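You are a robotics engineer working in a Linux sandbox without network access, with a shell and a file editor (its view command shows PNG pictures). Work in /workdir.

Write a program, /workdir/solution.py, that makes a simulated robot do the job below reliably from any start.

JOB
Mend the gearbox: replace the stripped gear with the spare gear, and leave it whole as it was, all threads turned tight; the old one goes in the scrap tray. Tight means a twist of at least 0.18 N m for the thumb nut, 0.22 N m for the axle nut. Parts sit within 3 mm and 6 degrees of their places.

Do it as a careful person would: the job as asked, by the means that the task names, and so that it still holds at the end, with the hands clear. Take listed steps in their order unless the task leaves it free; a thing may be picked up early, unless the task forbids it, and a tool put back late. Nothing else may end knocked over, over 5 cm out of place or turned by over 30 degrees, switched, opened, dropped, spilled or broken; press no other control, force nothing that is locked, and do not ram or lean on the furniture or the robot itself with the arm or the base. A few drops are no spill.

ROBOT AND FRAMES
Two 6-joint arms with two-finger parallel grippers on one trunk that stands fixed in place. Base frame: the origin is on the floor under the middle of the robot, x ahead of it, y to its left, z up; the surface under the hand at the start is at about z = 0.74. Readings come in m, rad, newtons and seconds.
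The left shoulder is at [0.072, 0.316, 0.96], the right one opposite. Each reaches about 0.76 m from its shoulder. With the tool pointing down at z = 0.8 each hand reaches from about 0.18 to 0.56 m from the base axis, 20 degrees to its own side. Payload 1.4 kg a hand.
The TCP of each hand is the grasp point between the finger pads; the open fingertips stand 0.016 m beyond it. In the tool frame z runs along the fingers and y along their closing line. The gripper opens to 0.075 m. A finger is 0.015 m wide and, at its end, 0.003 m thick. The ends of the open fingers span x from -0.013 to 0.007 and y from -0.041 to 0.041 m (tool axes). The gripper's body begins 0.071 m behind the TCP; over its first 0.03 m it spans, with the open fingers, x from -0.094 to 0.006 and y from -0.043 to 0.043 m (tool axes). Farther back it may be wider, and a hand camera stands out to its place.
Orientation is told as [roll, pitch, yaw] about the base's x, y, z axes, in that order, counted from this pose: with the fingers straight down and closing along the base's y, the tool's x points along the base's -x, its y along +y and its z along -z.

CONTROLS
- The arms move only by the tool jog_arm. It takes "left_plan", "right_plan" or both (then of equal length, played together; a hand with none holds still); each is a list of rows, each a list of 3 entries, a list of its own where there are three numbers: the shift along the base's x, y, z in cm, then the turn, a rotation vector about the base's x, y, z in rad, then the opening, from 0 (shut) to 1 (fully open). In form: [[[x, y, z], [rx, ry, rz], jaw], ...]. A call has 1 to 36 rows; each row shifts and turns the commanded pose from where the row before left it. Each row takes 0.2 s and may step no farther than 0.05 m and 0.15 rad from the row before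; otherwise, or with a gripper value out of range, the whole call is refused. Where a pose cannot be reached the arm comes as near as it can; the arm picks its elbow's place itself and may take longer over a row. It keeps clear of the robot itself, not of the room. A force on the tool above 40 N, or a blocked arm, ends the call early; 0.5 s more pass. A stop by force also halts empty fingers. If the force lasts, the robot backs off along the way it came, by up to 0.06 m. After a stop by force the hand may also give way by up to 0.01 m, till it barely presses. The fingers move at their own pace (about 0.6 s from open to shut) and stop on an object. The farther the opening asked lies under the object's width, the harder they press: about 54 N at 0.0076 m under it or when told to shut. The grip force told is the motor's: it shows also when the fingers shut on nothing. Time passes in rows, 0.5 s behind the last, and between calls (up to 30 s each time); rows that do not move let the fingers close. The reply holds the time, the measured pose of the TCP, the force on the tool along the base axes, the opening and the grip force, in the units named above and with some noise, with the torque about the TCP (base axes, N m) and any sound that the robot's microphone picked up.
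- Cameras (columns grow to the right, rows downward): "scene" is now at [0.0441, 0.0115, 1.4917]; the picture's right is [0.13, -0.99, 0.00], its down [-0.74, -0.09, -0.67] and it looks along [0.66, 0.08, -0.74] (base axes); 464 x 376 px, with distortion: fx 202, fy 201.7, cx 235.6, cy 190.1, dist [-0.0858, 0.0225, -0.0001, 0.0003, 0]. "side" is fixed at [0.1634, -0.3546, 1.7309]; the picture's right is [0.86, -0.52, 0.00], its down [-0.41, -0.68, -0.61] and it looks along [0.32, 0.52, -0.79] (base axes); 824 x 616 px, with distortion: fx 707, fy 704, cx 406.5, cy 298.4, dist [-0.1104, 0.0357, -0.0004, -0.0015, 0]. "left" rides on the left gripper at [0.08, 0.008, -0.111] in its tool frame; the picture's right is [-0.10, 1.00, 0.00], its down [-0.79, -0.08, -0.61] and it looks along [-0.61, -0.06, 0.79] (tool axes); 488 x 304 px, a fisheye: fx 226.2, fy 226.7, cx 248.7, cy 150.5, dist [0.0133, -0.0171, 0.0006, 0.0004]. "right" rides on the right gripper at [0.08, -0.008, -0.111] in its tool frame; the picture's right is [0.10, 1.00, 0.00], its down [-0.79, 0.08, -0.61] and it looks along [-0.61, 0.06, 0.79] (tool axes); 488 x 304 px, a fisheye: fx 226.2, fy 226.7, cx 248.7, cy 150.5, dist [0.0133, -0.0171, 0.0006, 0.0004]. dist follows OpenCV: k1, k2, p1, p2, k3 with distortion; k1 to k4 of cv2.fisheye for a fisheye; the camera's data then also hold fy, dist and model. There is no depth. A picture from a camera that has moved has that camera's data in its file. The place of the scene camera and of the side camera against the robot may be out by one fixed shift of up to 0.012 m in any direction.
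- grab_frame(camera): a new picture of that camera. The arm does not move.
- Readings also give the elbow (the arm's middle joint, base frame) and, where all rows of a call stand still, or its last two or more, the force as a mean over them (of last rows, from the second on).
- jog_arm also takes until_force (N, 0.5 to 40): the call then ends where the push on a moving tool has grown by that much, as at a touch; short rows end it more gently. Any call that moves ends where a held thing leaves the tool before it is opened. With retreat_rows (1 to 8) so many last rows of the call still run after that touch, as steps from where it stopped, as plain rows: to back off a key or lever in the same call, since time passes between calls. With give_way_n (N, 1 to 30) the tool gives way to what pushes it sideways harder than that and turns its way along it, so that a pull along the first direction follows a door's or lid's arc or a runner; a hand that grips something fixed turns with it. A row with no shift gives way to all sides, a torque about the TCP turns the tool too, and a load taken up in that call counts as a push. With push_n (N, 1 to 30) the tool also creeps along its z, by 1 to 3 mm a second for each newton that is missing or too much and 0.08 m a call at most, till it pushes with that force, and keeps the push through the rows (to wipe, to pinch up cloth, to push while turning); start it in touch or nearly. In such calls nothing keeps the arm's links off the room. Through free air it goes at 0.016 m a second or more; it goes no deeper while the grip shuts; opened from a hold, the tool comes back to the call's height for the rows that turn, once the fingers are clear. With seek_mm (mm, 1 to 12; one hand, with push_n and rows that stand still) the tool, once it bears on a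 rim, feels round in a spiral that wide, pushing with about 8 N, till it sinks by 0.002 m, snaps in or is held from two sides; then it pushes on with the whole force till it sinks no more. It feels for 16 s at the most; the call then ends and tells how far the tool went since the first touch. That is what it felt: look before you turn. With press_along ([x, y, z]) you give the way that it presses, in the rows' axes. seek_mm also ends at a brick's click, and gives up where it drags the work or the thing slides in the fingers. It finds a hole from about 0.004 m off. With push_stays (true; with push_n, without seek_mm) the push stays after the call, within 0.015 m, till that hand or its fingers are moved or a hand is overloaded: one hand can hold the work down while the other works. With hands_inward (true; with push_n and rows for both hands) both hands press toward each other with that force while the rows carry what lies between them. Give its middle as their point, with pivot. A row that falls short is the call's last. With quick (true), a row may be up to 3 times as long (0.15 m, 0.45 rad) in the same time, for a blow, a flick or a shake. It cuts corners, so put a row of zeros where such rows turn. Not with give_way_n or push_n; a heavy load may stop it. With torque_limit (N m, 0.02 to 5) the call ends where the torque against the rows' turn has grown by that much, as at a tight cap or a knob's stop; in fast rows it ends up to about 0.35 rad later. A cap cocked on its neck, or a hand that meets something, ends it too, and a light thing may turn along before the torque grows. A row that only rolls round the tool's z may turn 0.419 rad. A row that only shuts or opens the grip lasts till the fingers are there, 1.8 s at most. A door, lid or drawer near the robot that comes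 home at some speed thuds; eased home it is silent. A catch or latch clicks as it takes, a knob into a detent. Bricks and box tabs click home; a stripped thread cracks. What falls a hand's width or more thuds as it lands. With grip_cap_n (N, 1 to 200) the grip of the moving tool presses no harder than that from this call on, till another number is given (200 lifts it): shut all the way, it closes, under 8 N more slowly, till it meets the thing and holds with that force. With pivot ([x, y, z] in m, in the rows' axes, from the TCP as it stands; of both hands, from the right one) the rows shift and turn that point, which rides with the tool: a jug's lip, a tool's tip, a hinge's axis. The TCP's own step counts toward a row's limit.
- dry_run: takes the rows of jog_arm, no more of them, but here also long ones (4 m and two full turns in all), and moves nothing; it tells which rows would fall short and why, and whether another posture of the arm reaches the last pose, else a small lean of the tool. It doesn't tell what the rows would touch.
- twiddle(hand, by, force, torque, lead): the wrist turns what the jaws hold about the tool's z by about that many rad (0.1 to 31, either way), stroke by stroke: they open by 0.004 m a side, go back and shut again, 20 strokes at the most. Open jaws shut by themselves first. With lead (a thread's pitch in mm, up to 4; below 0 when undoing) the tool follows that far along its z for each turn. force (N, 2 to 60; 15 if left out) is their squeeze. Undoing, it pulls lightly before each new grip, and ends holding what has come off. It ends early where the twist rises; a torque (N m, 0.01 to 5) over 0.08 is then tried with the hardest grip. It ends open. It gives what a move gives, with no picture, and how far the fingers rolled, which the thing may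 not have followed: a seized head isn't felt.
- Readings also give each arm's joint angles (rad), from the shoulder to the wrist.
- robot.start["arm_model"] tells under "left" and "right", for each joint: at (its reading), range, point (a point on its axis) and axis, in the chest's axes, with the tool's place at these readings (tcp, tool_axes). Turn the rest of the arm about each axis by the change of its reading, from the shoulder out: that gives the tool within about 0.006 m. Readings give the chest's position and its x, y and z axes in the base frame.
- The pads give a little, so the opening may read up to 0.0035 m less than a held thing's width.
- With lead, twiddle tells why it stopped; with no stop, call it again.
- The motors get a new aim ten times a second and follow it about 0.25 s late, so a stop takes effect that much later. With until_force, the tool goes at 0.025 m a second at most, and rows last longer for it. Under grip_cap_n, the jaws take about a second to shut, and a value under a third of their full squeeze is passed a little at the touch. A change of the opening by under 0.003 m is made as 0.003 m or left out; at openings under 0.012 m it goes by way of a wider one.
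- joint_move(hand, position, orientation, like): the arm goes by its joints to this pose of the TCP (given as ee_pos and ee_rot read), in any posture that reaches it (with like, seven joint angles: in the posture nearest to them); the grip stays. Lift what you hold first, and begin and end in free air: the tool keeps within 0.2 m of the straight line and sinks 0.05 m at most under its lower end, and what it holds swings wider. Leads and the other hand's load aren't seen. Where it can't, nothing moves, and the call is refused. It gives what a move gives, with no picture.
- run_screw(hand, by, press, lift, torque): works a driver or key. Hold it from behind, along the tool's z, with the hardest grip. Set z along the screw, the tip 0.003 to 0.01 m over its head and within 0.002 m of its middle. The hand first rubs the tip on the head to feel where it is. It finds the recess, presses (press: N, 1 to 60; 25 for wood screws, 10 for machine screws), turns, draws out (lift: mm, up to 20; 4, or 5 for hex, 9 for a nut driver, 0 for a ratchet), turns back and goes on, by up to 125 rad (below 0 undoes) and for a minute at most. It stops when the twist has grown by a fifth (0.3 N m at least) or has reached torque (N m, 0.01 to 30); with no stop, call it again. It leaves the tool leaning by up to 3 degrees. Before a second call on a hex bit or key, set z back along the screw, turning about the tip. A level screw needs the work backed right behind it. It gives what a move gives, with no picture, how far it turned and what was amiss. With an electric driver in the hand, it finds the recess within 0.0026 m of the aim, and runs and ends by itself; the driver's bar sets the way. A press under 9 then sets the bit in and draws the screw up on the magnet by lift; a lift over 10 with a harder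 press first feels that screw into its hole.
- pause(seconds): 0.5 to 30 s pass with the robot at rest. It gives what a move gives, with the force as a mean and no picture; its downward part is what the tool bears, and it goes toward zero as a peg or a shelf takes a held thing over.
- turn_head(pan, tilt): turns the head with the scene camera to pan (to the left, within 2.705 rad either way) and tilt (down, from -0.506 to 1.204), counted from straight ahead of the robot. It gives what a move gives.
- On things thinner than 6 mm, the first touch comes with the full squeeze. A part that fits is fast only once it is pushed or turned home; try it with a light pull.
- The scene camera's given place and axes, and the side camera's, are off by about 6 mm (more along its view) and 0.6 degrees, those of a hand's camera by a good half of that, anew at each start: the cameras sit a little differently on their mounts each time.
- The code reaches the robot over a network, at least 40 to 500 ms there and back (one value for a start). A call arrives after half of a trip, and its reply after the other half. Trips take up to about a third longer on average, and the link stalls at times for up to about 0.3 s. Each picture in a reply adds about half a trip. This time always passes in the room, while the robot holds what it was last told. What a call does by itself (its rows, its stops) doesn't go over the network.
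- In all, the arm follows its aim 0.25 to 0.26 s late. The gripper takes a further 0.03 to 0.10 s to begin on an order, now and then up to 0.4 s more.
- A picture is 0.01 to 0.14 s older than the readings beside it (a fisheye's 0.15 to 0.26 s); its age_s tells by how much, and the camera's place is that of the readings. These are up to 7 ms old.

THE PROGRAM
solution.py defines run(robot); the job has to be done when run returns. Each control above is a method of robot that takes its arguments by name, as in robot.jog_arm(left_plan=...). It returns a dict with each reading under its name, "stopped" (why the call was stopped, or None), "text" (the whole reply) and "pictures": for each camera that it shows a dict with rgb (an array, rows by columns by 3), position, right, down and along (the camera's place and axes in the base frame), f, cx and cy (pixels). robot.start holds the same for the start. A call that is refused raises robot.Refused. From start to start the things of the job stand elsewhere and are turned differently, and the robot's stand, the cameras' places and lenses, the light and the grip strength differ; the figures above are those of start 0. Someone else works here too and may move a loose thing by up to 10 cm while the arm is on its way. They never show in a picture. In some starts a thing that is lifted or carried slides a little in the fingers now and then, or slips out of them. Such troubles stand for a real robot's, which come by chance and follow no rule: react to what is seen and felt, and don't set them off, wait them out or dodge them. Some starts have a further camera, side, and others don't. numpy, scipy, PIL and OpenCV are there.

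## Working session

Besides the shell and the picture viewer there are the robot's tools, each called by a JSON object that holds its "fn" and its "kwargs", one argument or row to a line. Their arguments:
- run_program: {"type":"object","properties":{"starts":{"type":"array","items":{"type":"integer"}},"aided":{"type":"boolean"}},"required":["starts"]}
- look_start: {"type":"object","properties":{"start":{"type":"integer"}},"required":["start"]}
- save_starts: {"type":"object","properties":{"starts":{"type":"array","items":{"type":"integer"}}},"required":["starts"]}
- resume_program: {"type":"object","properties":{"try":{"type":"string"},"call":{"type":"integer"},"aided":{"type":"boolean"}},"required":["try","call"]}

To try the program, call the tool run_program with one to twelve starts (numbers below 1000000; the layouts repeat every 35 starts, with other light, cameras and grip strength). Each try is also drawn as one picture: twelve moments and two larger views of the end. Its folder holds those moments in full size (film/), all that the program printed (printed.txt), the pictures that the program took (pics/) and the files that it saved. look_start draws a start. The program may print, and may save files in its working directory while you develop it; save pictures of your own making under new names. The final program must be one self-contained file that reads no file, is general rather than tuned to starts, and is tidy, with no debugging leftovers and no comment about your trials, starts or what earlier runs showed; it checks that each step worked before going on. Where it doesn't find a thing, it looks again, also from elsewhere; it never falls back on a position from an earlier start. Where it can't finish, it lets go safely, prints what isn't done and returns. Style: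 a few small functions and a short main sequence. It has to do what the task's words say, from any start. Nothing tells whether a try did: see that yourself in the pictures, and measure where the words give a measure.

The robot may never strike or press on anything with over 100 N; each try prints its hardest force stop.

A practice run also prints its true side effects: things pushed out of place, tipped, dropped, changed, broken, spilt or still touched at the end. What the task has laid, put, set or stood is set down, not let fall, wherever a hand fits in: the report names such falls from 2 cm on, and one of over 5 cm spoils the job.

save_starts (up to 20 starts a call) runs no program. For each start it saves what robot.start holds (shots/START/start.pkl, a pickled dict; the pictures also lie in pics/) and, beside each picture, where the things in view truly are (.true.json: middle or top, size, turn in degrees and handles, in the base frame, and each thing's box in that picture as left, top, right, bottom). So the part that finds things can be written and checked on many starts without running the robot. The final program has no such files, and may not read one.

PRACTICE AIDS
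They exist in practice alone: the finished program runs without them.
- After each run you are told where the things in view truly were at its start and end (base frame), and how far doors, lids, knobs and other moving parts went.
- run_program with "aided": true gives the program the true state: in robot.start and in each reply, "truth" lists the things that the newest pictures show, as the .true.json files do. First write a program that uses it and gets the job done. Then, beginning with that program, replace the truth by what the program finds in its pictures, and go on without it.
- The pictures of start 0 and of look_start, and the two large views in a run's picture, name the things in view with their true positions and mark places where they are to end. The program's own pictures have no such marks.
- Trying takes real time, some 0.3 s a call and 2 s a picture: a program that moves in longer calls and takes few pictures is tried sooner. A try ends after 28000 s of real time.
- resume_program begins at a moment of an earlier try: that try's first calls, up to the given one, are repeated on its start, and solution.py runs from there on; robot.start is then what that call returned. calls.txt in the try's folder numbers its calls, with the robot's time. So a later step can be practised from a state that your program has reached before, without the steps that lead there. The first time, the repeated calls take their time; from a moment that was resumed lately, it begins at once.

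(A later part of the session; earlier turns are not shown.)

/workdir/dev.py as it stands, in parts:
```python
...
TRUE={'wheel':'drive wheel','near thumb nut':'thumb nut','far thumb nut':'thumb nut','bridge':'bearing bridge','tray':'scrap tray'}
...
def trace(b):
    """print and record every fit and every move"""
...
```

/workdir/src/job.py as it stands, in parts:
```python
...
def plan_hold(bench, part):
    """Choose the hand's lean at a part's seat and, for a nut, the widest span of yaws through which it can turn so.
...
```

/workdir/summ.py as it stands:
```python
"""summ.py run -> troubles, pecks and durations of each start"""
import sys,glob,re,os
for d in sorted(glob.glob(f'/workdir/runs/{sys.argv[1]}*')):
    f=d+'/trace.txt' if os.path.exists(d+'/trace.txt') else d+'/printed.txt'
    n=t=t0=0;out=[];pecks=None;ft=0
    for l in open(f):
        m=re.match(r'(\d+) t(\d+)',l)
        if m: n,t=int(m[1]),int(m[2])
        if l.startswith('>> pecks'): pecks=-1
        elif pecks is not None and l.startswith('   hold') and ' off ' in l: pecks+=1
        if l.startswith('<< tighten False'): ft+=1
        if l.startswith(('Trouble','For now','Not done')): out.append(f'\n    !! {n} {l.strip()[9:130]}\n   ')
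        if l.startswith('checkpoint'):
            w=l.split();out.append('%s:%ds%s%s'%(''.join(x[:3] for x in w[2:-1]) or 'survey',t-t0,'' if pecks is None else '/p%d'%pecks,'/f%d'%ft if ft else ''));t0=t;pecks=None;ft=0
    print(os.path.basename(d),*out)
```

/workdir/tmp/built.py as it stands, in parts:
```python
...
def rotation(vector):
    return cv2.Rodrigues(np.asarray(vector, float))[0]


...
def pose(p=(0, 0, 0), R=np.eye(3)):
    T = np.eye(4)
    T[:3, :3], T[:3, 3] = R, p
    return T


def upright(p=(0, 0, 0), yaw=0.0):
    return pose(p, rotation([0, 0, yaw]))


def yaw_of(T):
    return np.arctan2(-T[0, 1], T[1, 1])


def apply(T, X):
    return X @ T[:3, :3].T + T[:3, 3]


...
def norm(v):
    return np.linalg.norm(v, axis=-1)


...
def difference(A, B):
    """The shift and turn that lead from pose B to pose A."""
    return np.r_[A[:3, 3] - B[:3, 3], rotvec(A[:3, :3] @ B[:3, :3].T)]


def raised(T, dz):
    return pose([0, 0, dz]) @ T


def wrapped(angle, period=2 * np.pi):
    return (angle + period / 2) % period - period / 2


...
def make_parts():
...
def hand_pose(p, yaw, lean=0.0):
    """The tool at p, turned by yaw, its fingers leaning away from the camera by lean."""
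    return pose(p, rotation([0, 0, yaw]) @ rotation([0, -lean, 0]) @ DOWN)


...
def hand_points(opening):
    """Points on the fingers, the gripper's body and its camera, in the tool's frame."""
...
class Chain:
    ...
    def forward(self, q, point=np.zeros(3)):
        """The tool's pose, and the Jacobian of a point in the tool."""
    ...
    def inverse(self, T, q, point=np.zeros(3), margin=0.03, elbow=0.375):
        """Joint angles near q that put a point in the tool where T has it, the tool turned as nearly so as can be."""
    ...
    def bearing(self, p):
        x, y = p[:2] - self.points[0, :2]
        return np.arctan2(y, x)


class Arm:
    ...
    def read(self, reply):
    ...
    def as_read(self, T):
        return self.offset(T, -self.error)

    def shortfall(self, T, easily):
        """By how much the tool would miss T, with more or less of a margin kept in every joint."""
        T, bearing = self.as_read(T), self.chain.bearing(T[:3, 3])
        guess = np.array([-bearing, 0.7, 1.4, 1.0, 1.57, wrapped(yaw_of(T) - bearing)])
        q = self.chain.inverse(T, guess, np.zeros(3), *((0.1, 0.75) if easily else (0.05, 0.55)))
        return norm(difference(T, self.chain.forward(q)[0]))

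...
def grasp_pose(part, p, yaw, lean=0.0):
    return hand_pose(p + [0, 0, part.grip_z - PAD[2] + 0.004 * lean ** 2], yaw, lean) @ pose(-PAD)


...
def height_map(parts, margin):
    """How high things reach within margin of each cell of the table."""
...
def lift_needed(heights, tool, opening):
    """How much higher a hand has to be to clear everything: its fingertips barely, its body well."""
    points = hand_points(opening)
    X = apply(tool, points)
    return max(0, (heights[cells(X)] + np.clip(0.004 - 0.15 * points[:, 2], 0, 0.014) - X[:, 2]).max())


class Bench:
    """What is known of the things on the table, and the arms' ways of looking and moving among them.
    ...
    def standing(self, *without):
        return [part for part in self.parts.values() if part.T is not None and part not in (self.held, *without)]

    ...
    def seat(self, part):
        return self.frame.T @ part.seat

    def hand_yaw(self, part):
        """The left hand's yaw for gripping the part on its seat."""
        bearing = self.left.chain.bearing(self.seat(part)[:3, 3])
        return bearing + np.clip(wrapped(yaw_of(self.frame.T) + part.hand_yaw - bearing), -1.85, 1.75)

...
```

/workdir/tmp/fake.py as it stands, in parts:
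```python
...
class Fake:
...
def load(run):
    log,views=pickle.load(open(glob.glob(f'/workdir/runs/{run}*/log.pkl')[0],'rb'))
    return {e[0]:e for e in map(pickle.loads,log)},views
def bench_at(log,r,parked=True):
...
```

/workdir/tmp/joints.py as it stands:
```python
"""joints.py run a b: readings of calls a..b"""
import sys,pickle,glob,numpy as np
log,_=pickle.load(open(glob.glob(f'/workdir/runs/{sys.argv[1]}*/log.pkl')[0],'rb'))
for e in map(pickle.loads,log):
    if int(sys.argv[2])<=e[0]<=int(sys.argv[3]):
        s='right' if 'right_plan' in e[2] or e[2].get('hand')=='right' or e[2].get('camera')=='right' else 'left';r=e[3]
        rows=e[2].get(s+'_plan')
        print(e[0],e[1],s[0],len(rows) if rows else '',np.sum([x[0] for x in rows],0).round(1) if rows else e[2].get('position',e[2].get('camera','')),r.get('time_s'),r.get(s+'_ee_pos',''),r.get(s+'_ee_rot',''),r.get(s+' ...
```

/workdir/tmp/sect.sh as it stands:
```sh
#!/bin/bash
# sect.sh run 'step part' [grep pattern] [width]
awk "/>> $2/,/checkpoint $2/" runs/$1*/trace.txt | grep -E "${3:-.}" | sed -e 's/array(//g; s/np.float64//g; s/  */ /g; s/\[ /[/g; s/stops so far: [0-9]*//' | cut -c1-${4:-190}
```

```bash
cd /workdir && python3 tmp/joints.py 034_start121 460 476 | cut -c1-230; cat tmp/fake.py; cat tmp/tplan.py
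```

```text
460 jog_arm l 13 [16.8 -6.2 -1.4] 1223.6 [0.4685, 0.2443, 0.9475] [-0.028, -0.225, 0.021] [0.122, 0.508, 0.0, 1.3, 1.107, 1.576, 0.14] [-4.5, 1.4, -1.6] 
461 joint_move l  [0.4685, 0.2443, 0.9475] 1224.7 [0.4691, 0.2443, 0.9486] [-0.03, -0.227, 0.021] [0.122, 0.508, 0.0, 1.293, 1.11, 1.573, 0.138] [0.6, 0.2, 0.3] 
462 grab_frame l  left None     
463 jog_arm l 36 [  3.3 -27.  -10.5] 1233.7 [0.532, -0.0513, 0.8557] [0.23, 0.049, -2.602] [0.702, 1.225, 0.0, 0.433, 1.25, 1.541, -1.902] [-6.7, 5.5, -2.5] 
464 jog_arm l 11 [-0.4  0.9 -4.7] 1236.7 [0.4938, -0.0188, 0.7866] [0.016, -0.024, -2.602] [0.703, 1.241, 0.0, 0.641, 1.255, 1.543, -1.901] [4.7, -3.9, 0.2] 
465 joint_move l  [0.4938, -0.0188, 0.7866] 1237.7 [0.4963, -0.0208, 0.791] [0.033, -0.019, -2.602] [0.702, 1.225, 0.0, 0.654, 1.237, 1.543, -1.901] [-2.2, 1.9, 1.2] 
466 grab_frame l  left None     
467 jog_arm l 9 [ 0.6 -0.3  8.3] 1241.5 [0.5005, -0.021, 0.8468] [0.075, -0.01, -2.601] [0.696, 1.157, 0.0, 0.569, 1.346, 1.538, -1.902] [0.0, -0.3, -2.0] 
468 jog_arm l 28 [ 1.4 -1.6 -0.6] 1245.5 [0.4743, -0.0021, 0.7799] [-0.051, -0.154, -1.463] [0.644, 1.297, 0.0, 0.541, 1.236, 1.424, -0.817] [0.3, 0.0, -0.6] stopped in row 16 (left hand): the arm was blocked; the comm
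469 joint_move l  [0.4743, -0.0021, 0.7799] 1246.6 [0.4779, -0.0047, 0.7794] [-0.04, -0.162, -1.483] [0.646, 1.309, 0.0, 0.52, 1.234, 1.422, -0.836] [3.5, -2.6, 0.3] 
470 joint_move l  [0.4779, -0.0047, 0.7794] 1247.6 [0.4796, -0.0059, 0.7849] [-0.03, -0.173, -1.484] [0.644, 1.29, 0.0, 0.534, 1.223, 1.422, -0.834] [-4.3, 2.8, -0.1] 
471 joint_move r  [0.2917, -0.3181, 0.9484] 1248.6 [0.2917, -0.3181, 0.9484] [-0.017, 0.043, -0.002] [-0.054, 0.065, 0.0, 1.894, 1.227, 1.59, -0.052] [-0.7, 0.6, 0.5] 
472 jog_arm l 10 [-0.3  0.   8. ] 1251.7 [0.4709, -0.0018, 0.8426] [0.024, -0.152, -1.492] [0.665, 1.124, 0.0, 0.637, 1.26, 1.475, -0.82] [5.4, -4.0, -0.5] 
473 jog_arm l 9 [ 4.6 -2.5  0.4] 1254.3 [0.5135, -0.0298, 0.8436] [0.044, -0.398, -1.078] [0.621, 1.11, 0.0, 0.681, 0.972, 1.438, -0.424] [6.0, -5.2, 0.9] 
474 jog_arm l 8 [-1.2 -0.3 -7.1] 1256.7 [0.5087, -0.0295, 0.7941] [0.03, -0.384, -1.079] [0.625, 1.136, 0.0, 0.824, 0.82, 1.431, -0.422] [3.0, -1.5, 1.2] 
475 joint_move l  [0.5087, -0.0295, 0.7941] 1257.7 [0.5082, -0.0293, 0.794] [0.03, -0.384, -1.079] [0.625, 1.134, 0.0, 0.829, 0.82, 1.433, -0.422] [-0.3, 1.2, 0.0] 
476 grab_frame l  left None     
"""a bench rebuilt from a recorded view"""
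import sys,pickle,glob;sys.path.insert(0,'/workdir/src');sys.path.insert(0,'/workdir')
from job import *
np.set_printoptions(precision=1,suppress=True,linewidth=220)
START=pickle.load(open('/workdir/shots/0/start.pkl','rb'))
class Fake:
    start=START
    def grab_frame(s,camera): return {'pictures':{camera:s.pic}}
def load(run):
    log,views=pickle.load(open(glob.glob(f'/workdir/runs/{run}*/log.pkl')[0],'rb'))
    return {e[0]:e for e in map(pickle.loads,log)},views
def bench_at(log,r,parked=True):
    rob=Fake();rob.pic=dict(r['pic'],rgb=cv2.imdecode(r['pic']['rgb'],1)[...,::-1]);b=Bench(rob)
    last=[log[k][3] for k in sorted(log) if k<r['n'] and 'left_ee_pos' in log[k][3]][-1]
    for a in(b.left,b.right): a.read(last)
    arm=getattr(b,r['side']);arm.mount=r['mount'];arm.correct(r['tool'])
    for k,T in r['poses'].items(): b.parts[k].T=T
    b.mounted=[b.parts[k] for k in r['mounted']]
    if r['held']:
        b.held,b.holder=b.parts[r['held']],arm;b.in_hand=inv(arm.tool)@b.held.T
    if parked: b.parked=[p for p in b.standing() if p not in b.mounted and p.name not in('tray','spare gear','stripped gear') and abs(p.T[2,3]-.74)<.001]
    return b,arm
import sys;sys.path.insert(0,'/workdir/src')
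from job import *
import pickle,json,glob,time
class Rb:
    n=0
    def dry_run(s,**k): Rb.n+=1;return {'text':'every row is in reach'}
def things(s):
    T={}
    for f in glob.glob(f'/workdir/shots/{s}/pics/*.true.json'):
        for t in json.load(open(f))['things']:
            T.setdefault(t['name'],t)
    return T
def setup(s):
    r=Rb();r.start=pickle.load(open(f'/workdir/shots/{s}/start.pkl','rb'));b=Bench(r);P=b.parts;T=things(s)
    c=lambda t:t.get('centre',t.get('top'))
    b.frame.T=upright([*c(T['drive wheel'])[:2],.74])
    for p in P.values(): p.T=b.seat(p)
    if 'spare gear' in T: P['spare gear'].T=upright([*c(T['spare gear'])[:2],.74])
    else: P['spare gear'].T=None
    P['tray'].T=upright([*c(T['scrap tray'])[:2],.74],np.radians(T['scrap tray']['yaw']))
    for n in ORDER+['stripped gear']: plan_hold(b,P[n])
    return b
D=lambda a:int(round(np.degrees(a)))
def pic(b,s):
    im=height_map(b.standing(),0.002);im=np.clip((im-.74)*2500+50*(im>.741),0,255).astype(np.uint8)[80:380,170:700][::-1,::-1].copy();cv2.putText(im,str(s),(5,20),0,.7,255,2);return np.pad(im,1,constant_values=128)
def put(b,p,arm,tool,na,nl):
    near=b.reserved.pop(p,p).T[:3,3];T=free_spot(b,p,inv(tool)@p.T,arm,near,na,nl);p.upset=not is_upright(T);p.T=T if p.upset else upright([*T[:2,3],.74],yaw_of(T))
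if __name__=='__main__':
  ims=[]
  for s in (list(map(int,sys.argv[1:])) or range(35)):
    t0=time.time();out=[];Rb.n=0;b=setup(s);P=b.parts
    try:
        for n in('wheel','bridge','output gear'): reserve_spot(b,P[n])
        for n in ORDER[:0:-1]:
            p=P[n];out.append('%d:%d..%d'%tuple(map(D,(p.lean,*p.span))) if p.pitch else str(D(p.lean)))
            put(b,p,b.left,grasp_pose(p,p.T[:3,3],p.span[1],p.lean),b.left,p.lean)
        p=P['stripped gear'];out.append(str(D(p.lean)))
        arm,yaw,lean=way_into_tray(b,p,raised(P['tray'].T,.004));out.append(f'tray {arm.side} {D(yaw)} lean {D(lean)}')
        if arm is not b.left or abs(lean-p.lean)>.2: put(b,p,b.left,grasp_pose(p,p.T[:3,3],p.span[1],p.lean),arm,lean);out.append(str(p.T[:2,3].round(2)))
        ims.append(pic(b,s));p.T=raised(P['tray'].T,.004)
        for n in ORDER:
            p=P[n]
            if p.T is None: out.append('no spare');continue
            g=choose_grasp(b,p,b.left,p.lean)
            if g is None: out.append(n+' NO GRASP');continue
            if not g.as_wished:
                out.append(f'{n} relay {g.arm.side} {D(yaw_of(g.tool))} lean {D(lean_of(g.tool))} w{g.width*1e3:.0f}');put(b,p,g.arm,g.tool,b.left,p.lean);out.append(str(p.T[:2,3].round(2)))
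            p.T=b.seat(p)
    except Failed as e:
        out.append('FAILED '+str(e));ims.append(pic(b,s))
    print(s,b.frame.T[:2,3],'%.0fs dry%d'%(time.time()-t0,Rb.n),*out,flush=True)
  while len(ims)%5: ims.append(ims[0]*0)
  cv2.imwrite('/workdir/tmp/a.png',cv2.resize(np.vstack([np.hstack(ims[i:i+5]) for i in range(0,len(ims),5)]),None,fx=.55,fy=.55,interpolation=cv2.INTER_AREA))
```

```bash
cd /workdir/tmp && cat > t1.py <<'E'
from fake import *
b=Bench(Fake());a=b.left;np.set_printoptions(precision=3)
print(a.chain.limits.T)
for e in (0,.1,.2,.25,.3,.4,.5,.6,.75,.9):
    q=np.array([0,1.2,e,1.0,1.57,0]);T=a.chain.forward(q)[0]
    # wrist pitch axis point
    Tm=np.eye(4);pts=[]
    for on,ax,an in zip(a.chain.points,a.chain.axes,q-a.chain.zero):
        pts.append(apply(Tm,on));R=rotation(ax*an);Tm=Tm@pose(on-R@on,R)
    print(e,'reach %.1f'%(norm((pts[3]-pts[1])[[0,2]])*1e3),end='; ')
print()
a.error=np.array([17,2.3,-3.5,-6.3,85.6,-15.3])/1e3
for p,yaw,lean in (([.5062,-.0269],-150,2),([.5126,-.0189],-32,20),([.5136,-.018],-62,20)):
  for z in (.7717,.807,.845):
    T=hand_pose(np.r_[p,z],np.radians(yaw),np.radians(lean));bearing=a.chain.bearing(T[:3,3])
    g=np.array([-bearing,.7,1.4,1,1.57,wrapped(yaw_of(T)-bearing)])
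    q=a.chain.inverse(a.as_read(T),g);print(yaw,z,q,difference(a.as_read(T),a.chain.forward(q)[0]),'%.3f %.3f'%(a.shortfall(T,True),a.shortfall(T,False)))
E
python3 t1.py
```

```text
[[-2.583 -1.536  0.035 -1.536  0.035 -2.059]
 [ 3.019  2.059  3.054  1.536  3.107  2.059]]
0 reach 512.5; 0.1 reach 514.9; 0.2 reach 516.1; 0.25 reach 516.2; 0.3 reach 516.0; 0.4 reach 514.6; 0.5 reach 511.9; 0.6 reach 507.9; 0.75 reach 499.6; 0.9 reach 488.4; 
-150 0.7717 [ 0.701  1.22   0.725  1.122  1.545 -1.902] [ 0. -0.  0.  0.  0.  0.] 0.006 0.000
-150 0.807 [ 0.701  1.197  0.631  1.239  1.545 -1.902] [ 0. -0.  0.  0.  0.  0.] 0.028 0.000
-150 0.845 [ 0.701  1.239  0.395  1.433  1.545 -1.902] [ 0. -0.  0.  0.  0.  0.] 0.061 0.019
-32 0.7717 [0.62  1.06  1.051 0.596 1.604 0.069] [ 0. -0.  0.  0.  0.  0.] 0.000 0.000
-32 0.807 [0.62  1.013 0.997 0.697 1.604 0.069] [ 0. -0.  0.  0.  0.  0.] 0.000 0.000
-32 0.845 [0.62  0.983 0.902 0.823 1.604 0.069] [ 0. -0.  0.  0.  0.  0.] 0.000 0.000
-62 0.7717 [ 0.603  1.081  1.006  0.654  1.424 -0.442] [ 0. -0.  0.  0.  0. -0.] 0.000 0.000
-62 0.807 [ 0.603  1.037  0.948  0.756  1.424 -0.442] [ 0. -0.  0.  0.  0. -0.] 0.000 0.000
-62 0.845 [ 0.603  1.011  0.846  0.885  1.424 -0.442] [ 0. -0.  0.  0.  0. -0.] 0.000 0.000
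```

```bash
cd /workdir/tmp && cat > t1.py <<'E'
from fake import *
log,views=load('034_start126');r=[v for v in views if 860<v['n']<866][-1]
b,a=bench_at(log,r);w=b.parts['wheel'];plan_hold(b,w);print(r['n'],w.lean,a.error*1e3,w.T[:3,3]*1e3,np.degrees(yaw_of(w.T)))
np.set_printoptions(precision=3)
h=height_map(b.standing(w),.006)
for T in (w.T,upright([.46,.52,.74],np.radians(89))):
  bearing=a.chain.bearing(T[:3,3]);first=wrapped(yaw_of(T)+b.hand_yaw(w)-yaw_of(b.seat(w))-bearing,w.period)
  for off in first+w.period*np.arange(-2,3):
    tool=grasp_pose(w,T[:3,3],bearing+off,w.lean);x,y,z=apply(tool,hand_points(w.opening)).T
    print('off %.2f'%off,'x %.3f..%.3f y %.3f'%(x.min(),x.max(),y.max()),'lift %.4f'%lift_needed(h,tool,w.opening),'short %.3f %.3f'%(a.shortfall(tool,True),a.shortfall(raised(tool,.04),False)))
print(b.frame.T[:3,3])
E
python3 t1.py
```

```text
862 0.0 [  6.7  -7.5  -2.6 -12.8  62.4 -62.1] [463.3 521.7 740. ] 89.00520362687926
off -2.61 x 0.369..0.533 y 0.617 lift 0.0044 short 0.491 0.446
off -1.57 x 0.397..0.555 y 0.618 lift 0.0044 short 0.000 0.000
off -0.52 x 0.365..0.558 y 0.575 lift 0.0000 short 0.000 0.000
off 0.53 x 0.394..0.557 y 0.630 lift 0.0000 short 0.000 0.000
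off 1.57 x 0.371..0.530 y 0.630 lift 0.0000 short 0.000 0.000
off -2.61 x 0.366..0.529 y 0.615 lift 0.0044 short 0.490 0.446
off -1.57 x 0.393..0.552 y 0.616 lift 0.0044 short 0.000 0.000
off -0.52 x 0.362..0.555 y 0.573 lift 0.0000 short 0.000 0.000
off 0.53 x 0.391..0.554 y 0.628 lift 0.0000 short 0.000 0.000
off 1.57 x 0.368..0.527 y 0.628 lift 0.0000 short 0.000 0.000
[0.458 0.35  0.74 ]
```

```bash
cd /workdir
python3 summ.py 034 | cut -c1-250; tmp/sect.sh 034_start131 'put_on far thumb nut' 'hold|stroke|pull' 200 | head -40
```

```text
034_start120 survey:56s axlnut:254s spa:42s whe:41s neathunut:257s farthunut:379s bri:53s outgea:45s strgea:100s spagea:97s/p1 outgea:78s/p2 bri:99s/p4 farthunut:391s/p1 neathunut:285s/p1 
    !! 829 the wheel left the fingers.
    whe:136s/p2 spa:49s/p1 axlnut:275s/p1
034_start121 survey:53s axlnut:260s 
    !! 118 the fingers missed the spacer.
    spa:53s whe:38s neathunut:265s farthunut:369s bri:47s outgea:40s strgea:93s 
    !! 469 the left arm was stopped: stopped in row 16 (left hand): the arm was blocked; the commanded pose is now the measured one.
    spagea:114s/p1 outgea:101s/p5 bri:80s/p3 farthunut:427s/p2 neathunut:278s/p1 whe:57s/p1 spa:47s/p1 axlnut:316s/p1/f1
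034_start122 survey:56s axlnut:254s spa:39s whe:46s neathunut:260s farthunut:381s bri:49s outgea:43s strgea:98s spagea:59s/p1 outgea:70s/p1 bri:64s/p1 farthunut:411s/p1 neathunut:276s/p1 whe:59s/p1 spa:91s/p5 axlnut:287s/p1
034_start123 survey:49s axlnut:228s spa:36s whe:33s neathunut:224s farthunut:332s bri:45s outgea:38s strgea:91s spagea:85s/p1 outgea:62s/p1 bri:56s/p1 farthunut:374s/p2 neathunut:269s/p2 whe:50s/p1 spa:39s/p1 axlnut:293s/p1/f3
034_start124 survey:54s axlnut:243s spa:35s whe:38s neathunut:245s farthunut:351s bri:47s outgea:40s strgea:91s spagea:100s/p1 outgea:69s/p2 bri:72s/p2 farthunut:363s/p1 neathunut:257s/p1 whe:52s/p1 spa:40s/p1 axlnut:263s/p1
034_start125 survey:49s axlnut:237s spa:38s whe:36s neathunut:248s farthunut:353s bri:46s outgea:39s strgea:89s spagea:56s/p1 outgea:58s/p1 bri:59s/p1 farthunut:416s/p5 neathunut:304s/p3 whe:52s/p1 spa:46s/p1 axlnut:269s/p1
034_start126 survey:59s axlnut:261s spa:44s whe:43s neathunut:234s farthunut:369s bri:53s outgea:42s strgea:92s spagea:107s/p1 outgea:179s/p11 bri:98s/p4 farthunut:406s/p1 neathunut:280s/p1 
    !! 948 the wheel could not be gripped as needed.
    whe:303s/p1 spa:57s/p2 axlnut:353s/p3/f1
034_start127 survey:51s axlnut:247s spa:40s whe:40s neathunut:238s farthunut:365s bri:44s outgea:39s strgea:93s spagea:97s/p1 outgea:105s/p5 
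    !! 569 the bridge left the fingers.
    
    !! 673 the bridge is nowhere to be had.
    
    !! 775 the bridge is nowhere to be had.
    
    !! 883 the bridge is nowhere to be had.
    
    !! 994 the bridge is nowhere to be had.
    
    !! 1098 the bridge is nowhere to be had.
    
    !! 1108  the bridge is not in its place.
    
    !! 1108  the far thumb nut is not in its place.
    
    !! 1108  the near thumb nut is not in its place.
    
    !! 1108  the wheel is not in its place.
    
    !! 1108  the spacer is not in its place.
    
    !! 1108  the axle nut is not in its place.
   
034_start128 survey:47s axlnut:247s spa:33s whe:38s neathunut:240s farthunut:341s bri:36s outgea:42s strgea:86s spagea:86s/p1 outgea:60s/p1 bri:53s/p1 farthunut:382s/p3 neathunut:258s/p1 whe:59s/p2 spa:43s/p1 axlnut:264s/p1
034_start129 survey:50s axlnut:238s spa:36s whe:39s neathunut:243s farthunut:363s bri:40s outgea:43s strgea:94s spagea:92s/p1 outgea:60s/p1 bri:62s/p1 farthunut:384s/p2 neathunut:290s/p1 whe:51s/p1 spa:45s/p1 axlnut:261s/p1
034_start130 survey:49s axlnut:227s spa:36s whe:33s neathunut:220s farthunut:322s bri:39s outgea:38s strgea:117s spagea:57s/p1 outgea:67s/p2 bri:87s/p4 farthunut:339s/p1 neathunut:254s/p1 whe:51s/p1 spa:49s/p2 axlnut:248s/p1
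034_start131 survey:47s axlnut:237s spa:34s whe:36s neathunut:248s farthunut:359s bri:41s outgea:39s 
    !! 455 the stripped gear left the fingers.
    
    !! 556 the stripped gear is not in the tray.
    strgea:281s spagea:93s/p1 outgea:63s/p2 bri:58s/p2 farthunut:538s/p11/f1 neathunut:282s/p2 whe:48s/p1 spa:146s/p13 axlnut:258s/p1
 hold far thumb nut 37/0.65 [-0.3 -0.3 19.2] [-155.3 3.3] off [-1.6 -0.9 26.1 -0.9 -21.8 2181.5] 125 [([506., 295., 849.]), 31.0, 1), ([319., 164., 747.]), -88.0, 0)]
 hold far thumb nut 37/0.67 [-0.5 -0.3 19.2] [-150.2 4.4] off [0.8 -0.3 15.1 -2.2 -10.4 2177.5] 124 [([509., 295., 838.]), 31.0, 1), ([319., 164., 747.]), -88.0, 0)]
735 stroke yaw 40 rise 1.1 h 6.2 nut [1.1 3.5 22.7] F [-3.4 0.5 0. ] Mz 0.03 w 25.8 [(833.0, -39.0)]
736 pull True rise 15.0 [0.3 0.5 -1.7]
 hold far thumb nut 37/0.66 [-0.4 -0.5 19.2] [-148.1 15. ] off [1.6 0.6 13.1 -17.2 -5.2 2178.3] 124 [([509., 296., 836.]), 30.0, 1), ([319., 164., 747.]), -88.0, 0)]
743 stroke yaw 40 rise 1.0 h 6.2 nut [2.3 2.8 21.6] F [-4. -0.4 0.8] Mz 0.09 w 25.8 [(832.0, -39.0)]
744 pull True rise 12.8 [0.5 0.3 -2.7]
 hold far thumb nut 37/0.65 [-0.5 -0.4 19.2] [-138.9 12.4] off [0.8 2.2 14.2 11.6 -10.1 2176.9] 124 [([509., 298., 837.]), 30.0, 1), ([319., 164., 747.]), -88.0, 0)]
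751 stroke yaw 40 rise 1.1 h 6.2 nut [2. 3.9 21.8] F [-2.5 0.6 -0.5] Mz 0.05 w 25.6 [(833.0, -41.0)]
752 pull True rise 16.3 [0.5 0. -2.6]
 hold far thumb nut 37/0.68 [-0.4 -0.4 19.2] [-124. 12.2] off [2.8 1.1 15.8 4.6 -15.1 2178.5] 125 [([511., 297., 839.]), 29.0, 1), ([319., 164., 747.]), -88.0, 0)]
758 stroke yaw 40 rise 0.7 h 6.2 nut [1.8 3.1 21.8] F [-4.1 -0.7 0.1] Mz 0.04 w 25.6 [(832.0, -41.0)]
759 pull True rise 13.7 [-0.5 -0.1 -1.9]
 hold far thumb nut 36/0.60 [-0.4 -0.5 19.2] [-125.8 13.7] off [-0.1 1.2 11.5 0. 2.4 2178.4] 124 [([508., 297., 834.]), 28.0, 1), ([319., 164., 747.]), -88.0, 0)]
764 stroke yaw 40 rise -1.9 h 6.2 nut [-2. 0.9 18. ] F [-4.9 0.4 -0.2] Mz 0.03 w 25.6 [(829.0, -42.0)]
765 pull True rise 12.4 [0.9 0.3 -2.2]
 hold far thumb nut 37/0.51 [-0.1 -0.7 19.2] [-132.7 16. ] off [-1.5 1.6 11.9 3.4 4.4 2181.1] 125 [([506., 297., 836.]), 27.0, 1), ([319., 164., 747.]), -88.0, 0)]
771 stroke yaw 40 rise 1.4 h 6.2 nut [-0.4 2.3 22.1] F [-3.6 0.4 0.6] Mz 0.05 w 25.6 [(832.0, -42.0)]
772 pull True rise 13.2 [-0.9 -0.1 -2.2]
 hold far thumb nut 35/0.62 [-0.2 -0.7 19.2] [-128.2 22. ] off [1.6 -1.3 13. -5.9 -15.2 2177.9] 124 [([509., 294., 836.]), 27.0, 1), ([319., 164., 747.]), -88.0, 0)]
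779 stroke yaw 39 rise -1.0 h 6.2 nut [-1.2 0.6 18.8] F [-2.3 0.5 0.8] Mz 0.04 w 25.6 [(830.0, -43.0)]
780 pull True rise 13.8 [-0.5 0. -1.7]
 hold far thumb nut 33/0.61 [-0.1 -0.7 19.2] [-129.5 23.6] off [-2.8 -0.9 11.8 15.2 8.4 2180.8] 125 [([505., 294., 835.]), 27.0, 2), ([319., 164., 747.]), -88.0, 0)]
787 stroke yaw 40 rise 0.9 h 6.2 nut [1.2 3.4 22.3] F [-3.6 0.8 -0.4] Mz 0.07 w 25.6 [(832.0, -42.0)]
788 pull True rise 11.2 [-0.1 0.6 -2.3]
 hold far thumb nut 36/0.61 [-0.1 -0.6 19.2] [-127.6 25.9] off [1. -0.1 10.4 -0.8 -2.3 2180.1] 125 [([509., 295., 834.]), 27.0, 2), ([319., 164., 747.]), -88.0, 0)]
795 stroke yaw 40 rise 0.7 h 6.2 nut [0.7 3. 20.4] F [-4.3 0.2 -0.3] Mz 0.06 w 25.6 [(832.0, -43.0)]
796 pull True rise 13.2 [2. -0.1 -1.8]
 hold far thumb nut 38/0.59 [0.6 -0.5 19.2] [-122.2 27.8] off [0.2 -1.1 15.1 4.5 -1.3 2184.4] 125 [([508., 294., 839.]), 23.0, 2), ([319., 164., 747.]), -88.0, 0)]
803 stroke yaw 40 rise 1.0 h 6.2 nut [0.3 4. 21.5] F [-3.8 -0.6 0.9] Mz 0.03 w 25.2 [(833.0, -48.0)]
804 pull True rise 12.4 [0.6 -0.7 -1.1]
 hold far thumb nut 38/0.61 [0.9 -0.8 19.2] [-116.7 28.5] off [0.4 0.4 9.6 6.3 -2.8 2181.6] 125 [([508., 296., 833.]), 21.0, 4), ([319., 164., 747.]), -88.0, 0)]
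809 stroke yaw 40 rise 0.1 h 6.2 nut [-1.3 0.8 15.4] F [-4. -0.7 -1.1] Mz 0.05 w 25.3 [(827.0, -48.0)]
810 pull False rise 3.6 [-3.8 -0.5 -12.4]
815 stroke yaw 40 rise -2.5 h 6.2 nut [1.4 -0.6 15.6] F [-2.2 0.9 1.6] Mz 0.10 w 25.6 [(827.0, -118.0)]
820 stroke yaw 40 rise 0.1 h 5.8 nut [-0.5 0. 20.6] F [-5.1 -0.4 1.3] Mz 0.06 w 25.8 [(827.0, 173.0)]
824 stroke yaw 40 rise -1.9 h 5.6 nut [0.6 -0.2 20.5] F [-5.2 -0.2 0.2] Mz 0.07 w 25.3 [(827.0, 102.0)]
828 stroke yaw 40 rise -1.6 h 5.4 nut [0.6 -0.3 17.9] F [-1.7 0.3 0.5] Mz 0.06 w 25.5 [(827.0, 36.0)]
833 stroke yaw 40 rise -0.5 h 5.2 nut [0.1 0. 18.2] F [-5.3 -0.1 0.3] Mz 0.04 w 25.8 [(826.0, -34.0)]
838 stroke yaw 39 rise -1.0 h 5.0 nut [-0.1 0.2 17.2] F [0.4 0.6 4.8] Mz 0.05 w 25.6 [(826.0, -104.0)]
```

```bash
cd /workdir && cat > tmp/bias.py <<'E'
"""bias.py runs...: true minus believed place of a held part over its pin, in the hand's level frame (along, across, up)"""
import sys,pickle,glob,numpy as np
sys.path.insert(0,'/workdir/src');sys.path.insert(0,'/workdir')
from bench import *
from dev import TRUE
np.set_printoptions(precision=1,suppress=True,linewidth=200)
P=make_parts();out={}
for d in sorted(sum([glob.glob(f'/workdir/runs/{r}*/log.pkl') for r in sys.argv[1:]],[])):
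    log,views=pickle.load(open(d,'rb'));rows={}
    G=next(np.array(t['centre']) for v in views if v['truth'] for t in v['truth'] if t['name']=='drive wheel');G[2]=.74
    for v in views:
        n=v['held']
        if n and n!='stripped gear' and v['truth'] and v['side']=='left' and v['tag'].startswith(n):
            F=v['poses']['frame'];p=P[n];c=apply(inv(F)@v['poses'][n],np.array([0,0,p.height/2]))
            if norm((c-p.seat[:3,3])[:2])<.008:
                ts=[np.array(t['centre'])-G for t in v['truth'] if t['name']==TRUE.get(n,n)]
                if not ts: continue
                t=min(ts,key=lambda t:norm(t-c))
                if norm(t-c)<.012: rows.setdefault(n,[]).append(rotation([0,0,-yaw_of(inv(F)@v['tool'])])@(t-c)*1e3)
    for n,r in rows.items(): out.setdefault(n,[]).append(np.r_[np.mean(r,0),len(r)])
for n,r in out.items():
    r=np.array(r);print(n.ljust(15),'mean',r[:,:3].mean(0),'sd',r[:,:3].std(0),'corr along/up %.2f'%np.corrcoef(r[:,0],r[:,2])[0,1]);print('   along',r[:,0]);print('   across',r[:,1]);print('   up',r[:,2]);print('   looks',r[:,3].astype(int))
E
python3 tmp/bias.py 033 034
```

```text
spare gear      mean [-0.6  0.   0.2] sd [0.6 0.2 0.9] corr along/up -0.87
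   along [-0.5 -0.6 -0.2 -1.3  0.6 -0.4  0.  -1.2 -1.3 -0.9 -0.7 -0.3 -0.4 -0.8 -1.4  0.7 -0.2 -0.9]
   across [ 0.1  0.3 -0.4 -0.1 -0.2 -0.4  0.4 -0.   0.2 -0.1  0.1 -0.2  0.1  0.2  0.2  0.1  0.1  0.1]
   up [ 0.   0.7 -0.2  1.  -1.8  0.  -1.3  0.7  0.9  1.2  0.6 -0.7  0.6  0.6  1.6 -0.7 -0.4 -0. ]
   looks [2 2 2 2 1 2 2 1 2 2 2 2 1 2 2 2 2 1]
output gear     mean [-0.2 -0.3 -0.3] sd [0.6 0.3 0.9] corr along/up -0.75
   along [-1.  -0.6 -0.3 -0.1 -0.2 -1.  -0.6  0.8 -0.5 -0.5  0.  -0.4  0.3 -0.8 -0.5  0.5  1.  -0.5]
   across [ 0.1  0.6 -0.5 -0.1 -0.6 -0.7  0.1 -0.7 -0.4 -0.4 -0.3  0.  -0.3 -0.4 -0.4 -0.6 -0.2 -0.3]
   up [-0.3  0.3 -0.1 -0.6 -0.4  0.6 -0.5 -0.8  1.1  0.8 -0.2 -1.  -1.8  0.4  0.1 -0.8 -2.7  0.1]
   looks [ 3  2  2  2  7  2  3  6  2  2  3  2 12  6  2  2  3  3]
bridge          mean [ 0.2 -0.3 -1.8] sd [0.6 0.7 2.3] corr along/up -0.30
   along [ 0.5 -0.5 -0.3 -0.3 -1.3  0.1  0.6  0.4  0.1  0.9 -0.  -0.2 -0.   0.5  0.2 -0.3  1.8  0.5]
   across [-1.2  0.9  0.2 -0.   0.1 -0.  -1.1  0.  -0.1 -1.   0.2 -0.2  0.  -1.9 -0.4  0.6 -0.6 -0.2]
   up [-5.4 -0.4 -0.4 -1.  -0.4 -0.8 -4.6 -1.8 -0.9 -2.   0.1 -0.7 -1.5 -9.4 -0.7 -0.5 -0.3 -1.4]
   looks [7 2 2 2 3 3 5 3 2 2 3 2 4 2 2 2 4 3]
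far thumb nut   mean [-0.5 -0.1  0.6] sd [1.2 0.4 1.2] corr along/up -0.93
   along [ 0.1 -0.8  1.5 -0.5 -0.4  0.3  1.2 -2.3  0.5 -0.9  0.1 -2.3  0.5 -2.1 -1.2 -0.8 -2.3]
   across [-0.7  0.4 -0.  -0.3 -0.4  0.  -0.   0.9 -0.5  0.4 -0.6  0.2 -0.3  0.   0.1 -0.8 -0. ]
   up [-0.1  1.1 -1.2 -0.1  1.  -0.3 -1.1  2.  -0.3  0.4  0.6  2.8 -0.7  2.3  1.9  0.7  1.7]
   looks [ 2  2  2  2  2  2  2  2  2  3  2  6  2  4  3  1 12]
near thumb nut  mean [-0.2 -0.1 -0.7] sd [0.9 0.5 0.8] corr along/up -0.74
   along [-0.7 -1.5  1.1  0.5  0.8  0.8 -0.6  1.5  0.6 -1.4  0.   0.3 -1.6 -0.9 -1.2 -0.5  0.1]
   across [ 0.4  0.2  0.2 -0.9 -0.8 -0.2 -0.3 -0.8 -0.1  1.1  0.1 -0.5 -0.  -0.3  0.8  0.3 -0.5]
   up [-1.2  0.6 -1.3 -1.3 -2.2 -0.5 -1.1 -1.2 -1.4  0.1 -0.3 -0.4  0.8 -0.7  0.3 -0.7 -1.5]
   looks [2 3 3 2 2 2 2 2 2 3 2 4 2 2 2 2 2]
wheel           mean [ 0.4 -0.1 -1.5] sd [0.5 0.4 0.7] corr along/up -0.81
   along [ 0.6  0.8  0.3 -0.6  0.   0.1  0.6  0.1  0.4  0.5  0.5 -0.3 -0.2  0.   0.7  1.1  1.1]
   across [-0.6 -0.4  0.2  0.9  0.2 -0.2 -0.4  0.1 -0.6 -0.1 -0.2 -0.3  0.4  0.  -0.7  0.4  0.4]
   up [-1.4 -2.3 -0.8 -0.2 -1.4 -1.3 -1.9 -2.2 -1.8 -1.6 -1.4 -0.5 -1.1 -0.4 -2.2 -2.3 -2.2]
   looks [11  2  2  2  7  3  3  1  2  2  2  2  2  3  2  2  2]
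spacer          mean [-1.1 -0.3  0.2] sd [0.6 0.6 0.8] corr along/up -0.78
   along [-0.9 -1.7 -1.3 -0.8 -0.4 -1.6 -1.6 -1.  -2.  -1.7 -0.5 -0.5 -0.3 -0.4 -1.4 -0.8 -2.2]
   across [-0.4 -0.7  0.5 -0.8 -0.8  0.6 -0.7 -0.1  1.2 -0.7 -0.6  0.2 -1.  -0.4  0.1 -0.4 -0.7]
   up [ 0.3  0.3  0.7 -0.4 -0.7  0.6  0.8 -0.6  2.3  0.2 -0.1  0.6 -0.6 -0.9 -0.1 -0.6  1.5]
   looks [ 2  2  5  3  1  2  2  2  6  2  2  2  2  2  2  2 13]
axle nut        mean [-0.7 -0.1 -0. ] sd [0.7 0.4 0.6] corr along/up -0.80
   along [-0.7 -1.3 -0.3 -1.3  0.6  1.  -1.6 -1.2 -0.4 -1.1 -1.  -1.1 -1.3  0.4 -1.  -1.6 -0.7]
   across [-0.1 -0.2  0.6 -0.6 -0.4  0.3 -0.4 -0.4  1.  -0.1 -0.4  0.2 -0.9  0.3 -0.   0.  -0.2]
   up [-0.1  0.3 -0.1 -0.1 -0.8 -1.7  0.4 -0.2  0.3  0.2  0.8  0.5  0.4 -0.5  0.3  0.5 -0.9]
   looks [2 2 2 2 2 8 2 2 2 2 2 2 3 2 2 2 2]
```

```bash
cd /workdir && cat > tmp/pecks.py <<'E'
"""pecks.py runs: per placing with several pecks, the lowest height and offsets reached in each"""
import sys,re,glob
for f in sorted(sum([glob.glob(f'/workdir/runs/{r}*/trace.txt') for r in sys.argv[1:]],[])):
    t=open(f).read()
    for m in re.finditer(r'>> put_on ([a-z ]+)\n(.*?)(?=>> put_on|\Z)',t,re.S):
        if 'nut' in m[1]: continue
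        body=m[2].split('>> pecks')[-1];segs=body.split('   hold ')[2:];out=[]
        for s in segs:
            hs=[[float(x) for x in re.findall(r'-?\d+\.?\d*',l.split('off')[1].split(']')[0])] for l in s.split('\n') if ' move l  off' in l]
            if hs:
                h=min(hs,key=lambda h:h[2]);out.append('%.0f'%h[2]+('/%.0f'%(h[5]*.0573) if 'bridge' not in m[1] and 'spacer' not in m[1] else ''))
        if len(out)>1: print(f.split('/')[-2],m[1],*out)
E
python3 tmp/pecks.py 033 034
```

```text
033_start103 output gear 70/120 2/120
033_start103 bridge 32 34 29 17 4 3
033_start103 wheel 30/0 29/0 30/6 27/-6 27/0 27/0 28/0 27/0 28/15 -0/-15
033_start111 spacer 17 18 18 -1
033_start115 spacer 13 -0
033_start117 output gear 84/-0 84/0 84/6 84/-6 84/0 0/0
033_start117 bridge 28 28 -1
033_start117 wheel 30/60 30/60 30/66 29/54 30/60 0/60
033_start44 bridge 33 1
033_start44 wheel 53/0 2/-0
034_start120 output gear 85/0 1/0
034_start120 bridge 31 7 5 3
034_start120 wheel 30/-180 1/-180
034_start121 output gear 86/0 85/0 10/6 12/-6 1/-0
034_start121 bridge 30 31 1
034_start122 spacer 17 16 17 17 -3
034_start124 output gear 70/0 0/-0
034_start124 bridge 28 0
034_start126 output gear 85/0 86/0 85/6 86/-6 86/0 86/0 88/0 86/0 84/15 85/-15 1/-30
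034_start126 bridge 31 32 32 0
034_start126 spacer 22 -0
034_start127 output gear 84/0 84/-0 84/6 11/-6 0/0
034_start128 wheel 38/0 -0/0
034_start130 output gear 87/60 2/60
034_start130 bridge 31 30 29 -0
034_start130 spacer 20 -1
034_start131 output gear 85/-0 -1/0
034_start131 bridge 33 0
034_start131 spacer 16 17 17 17 16 18 16 17 15 17 17 16 -3
```

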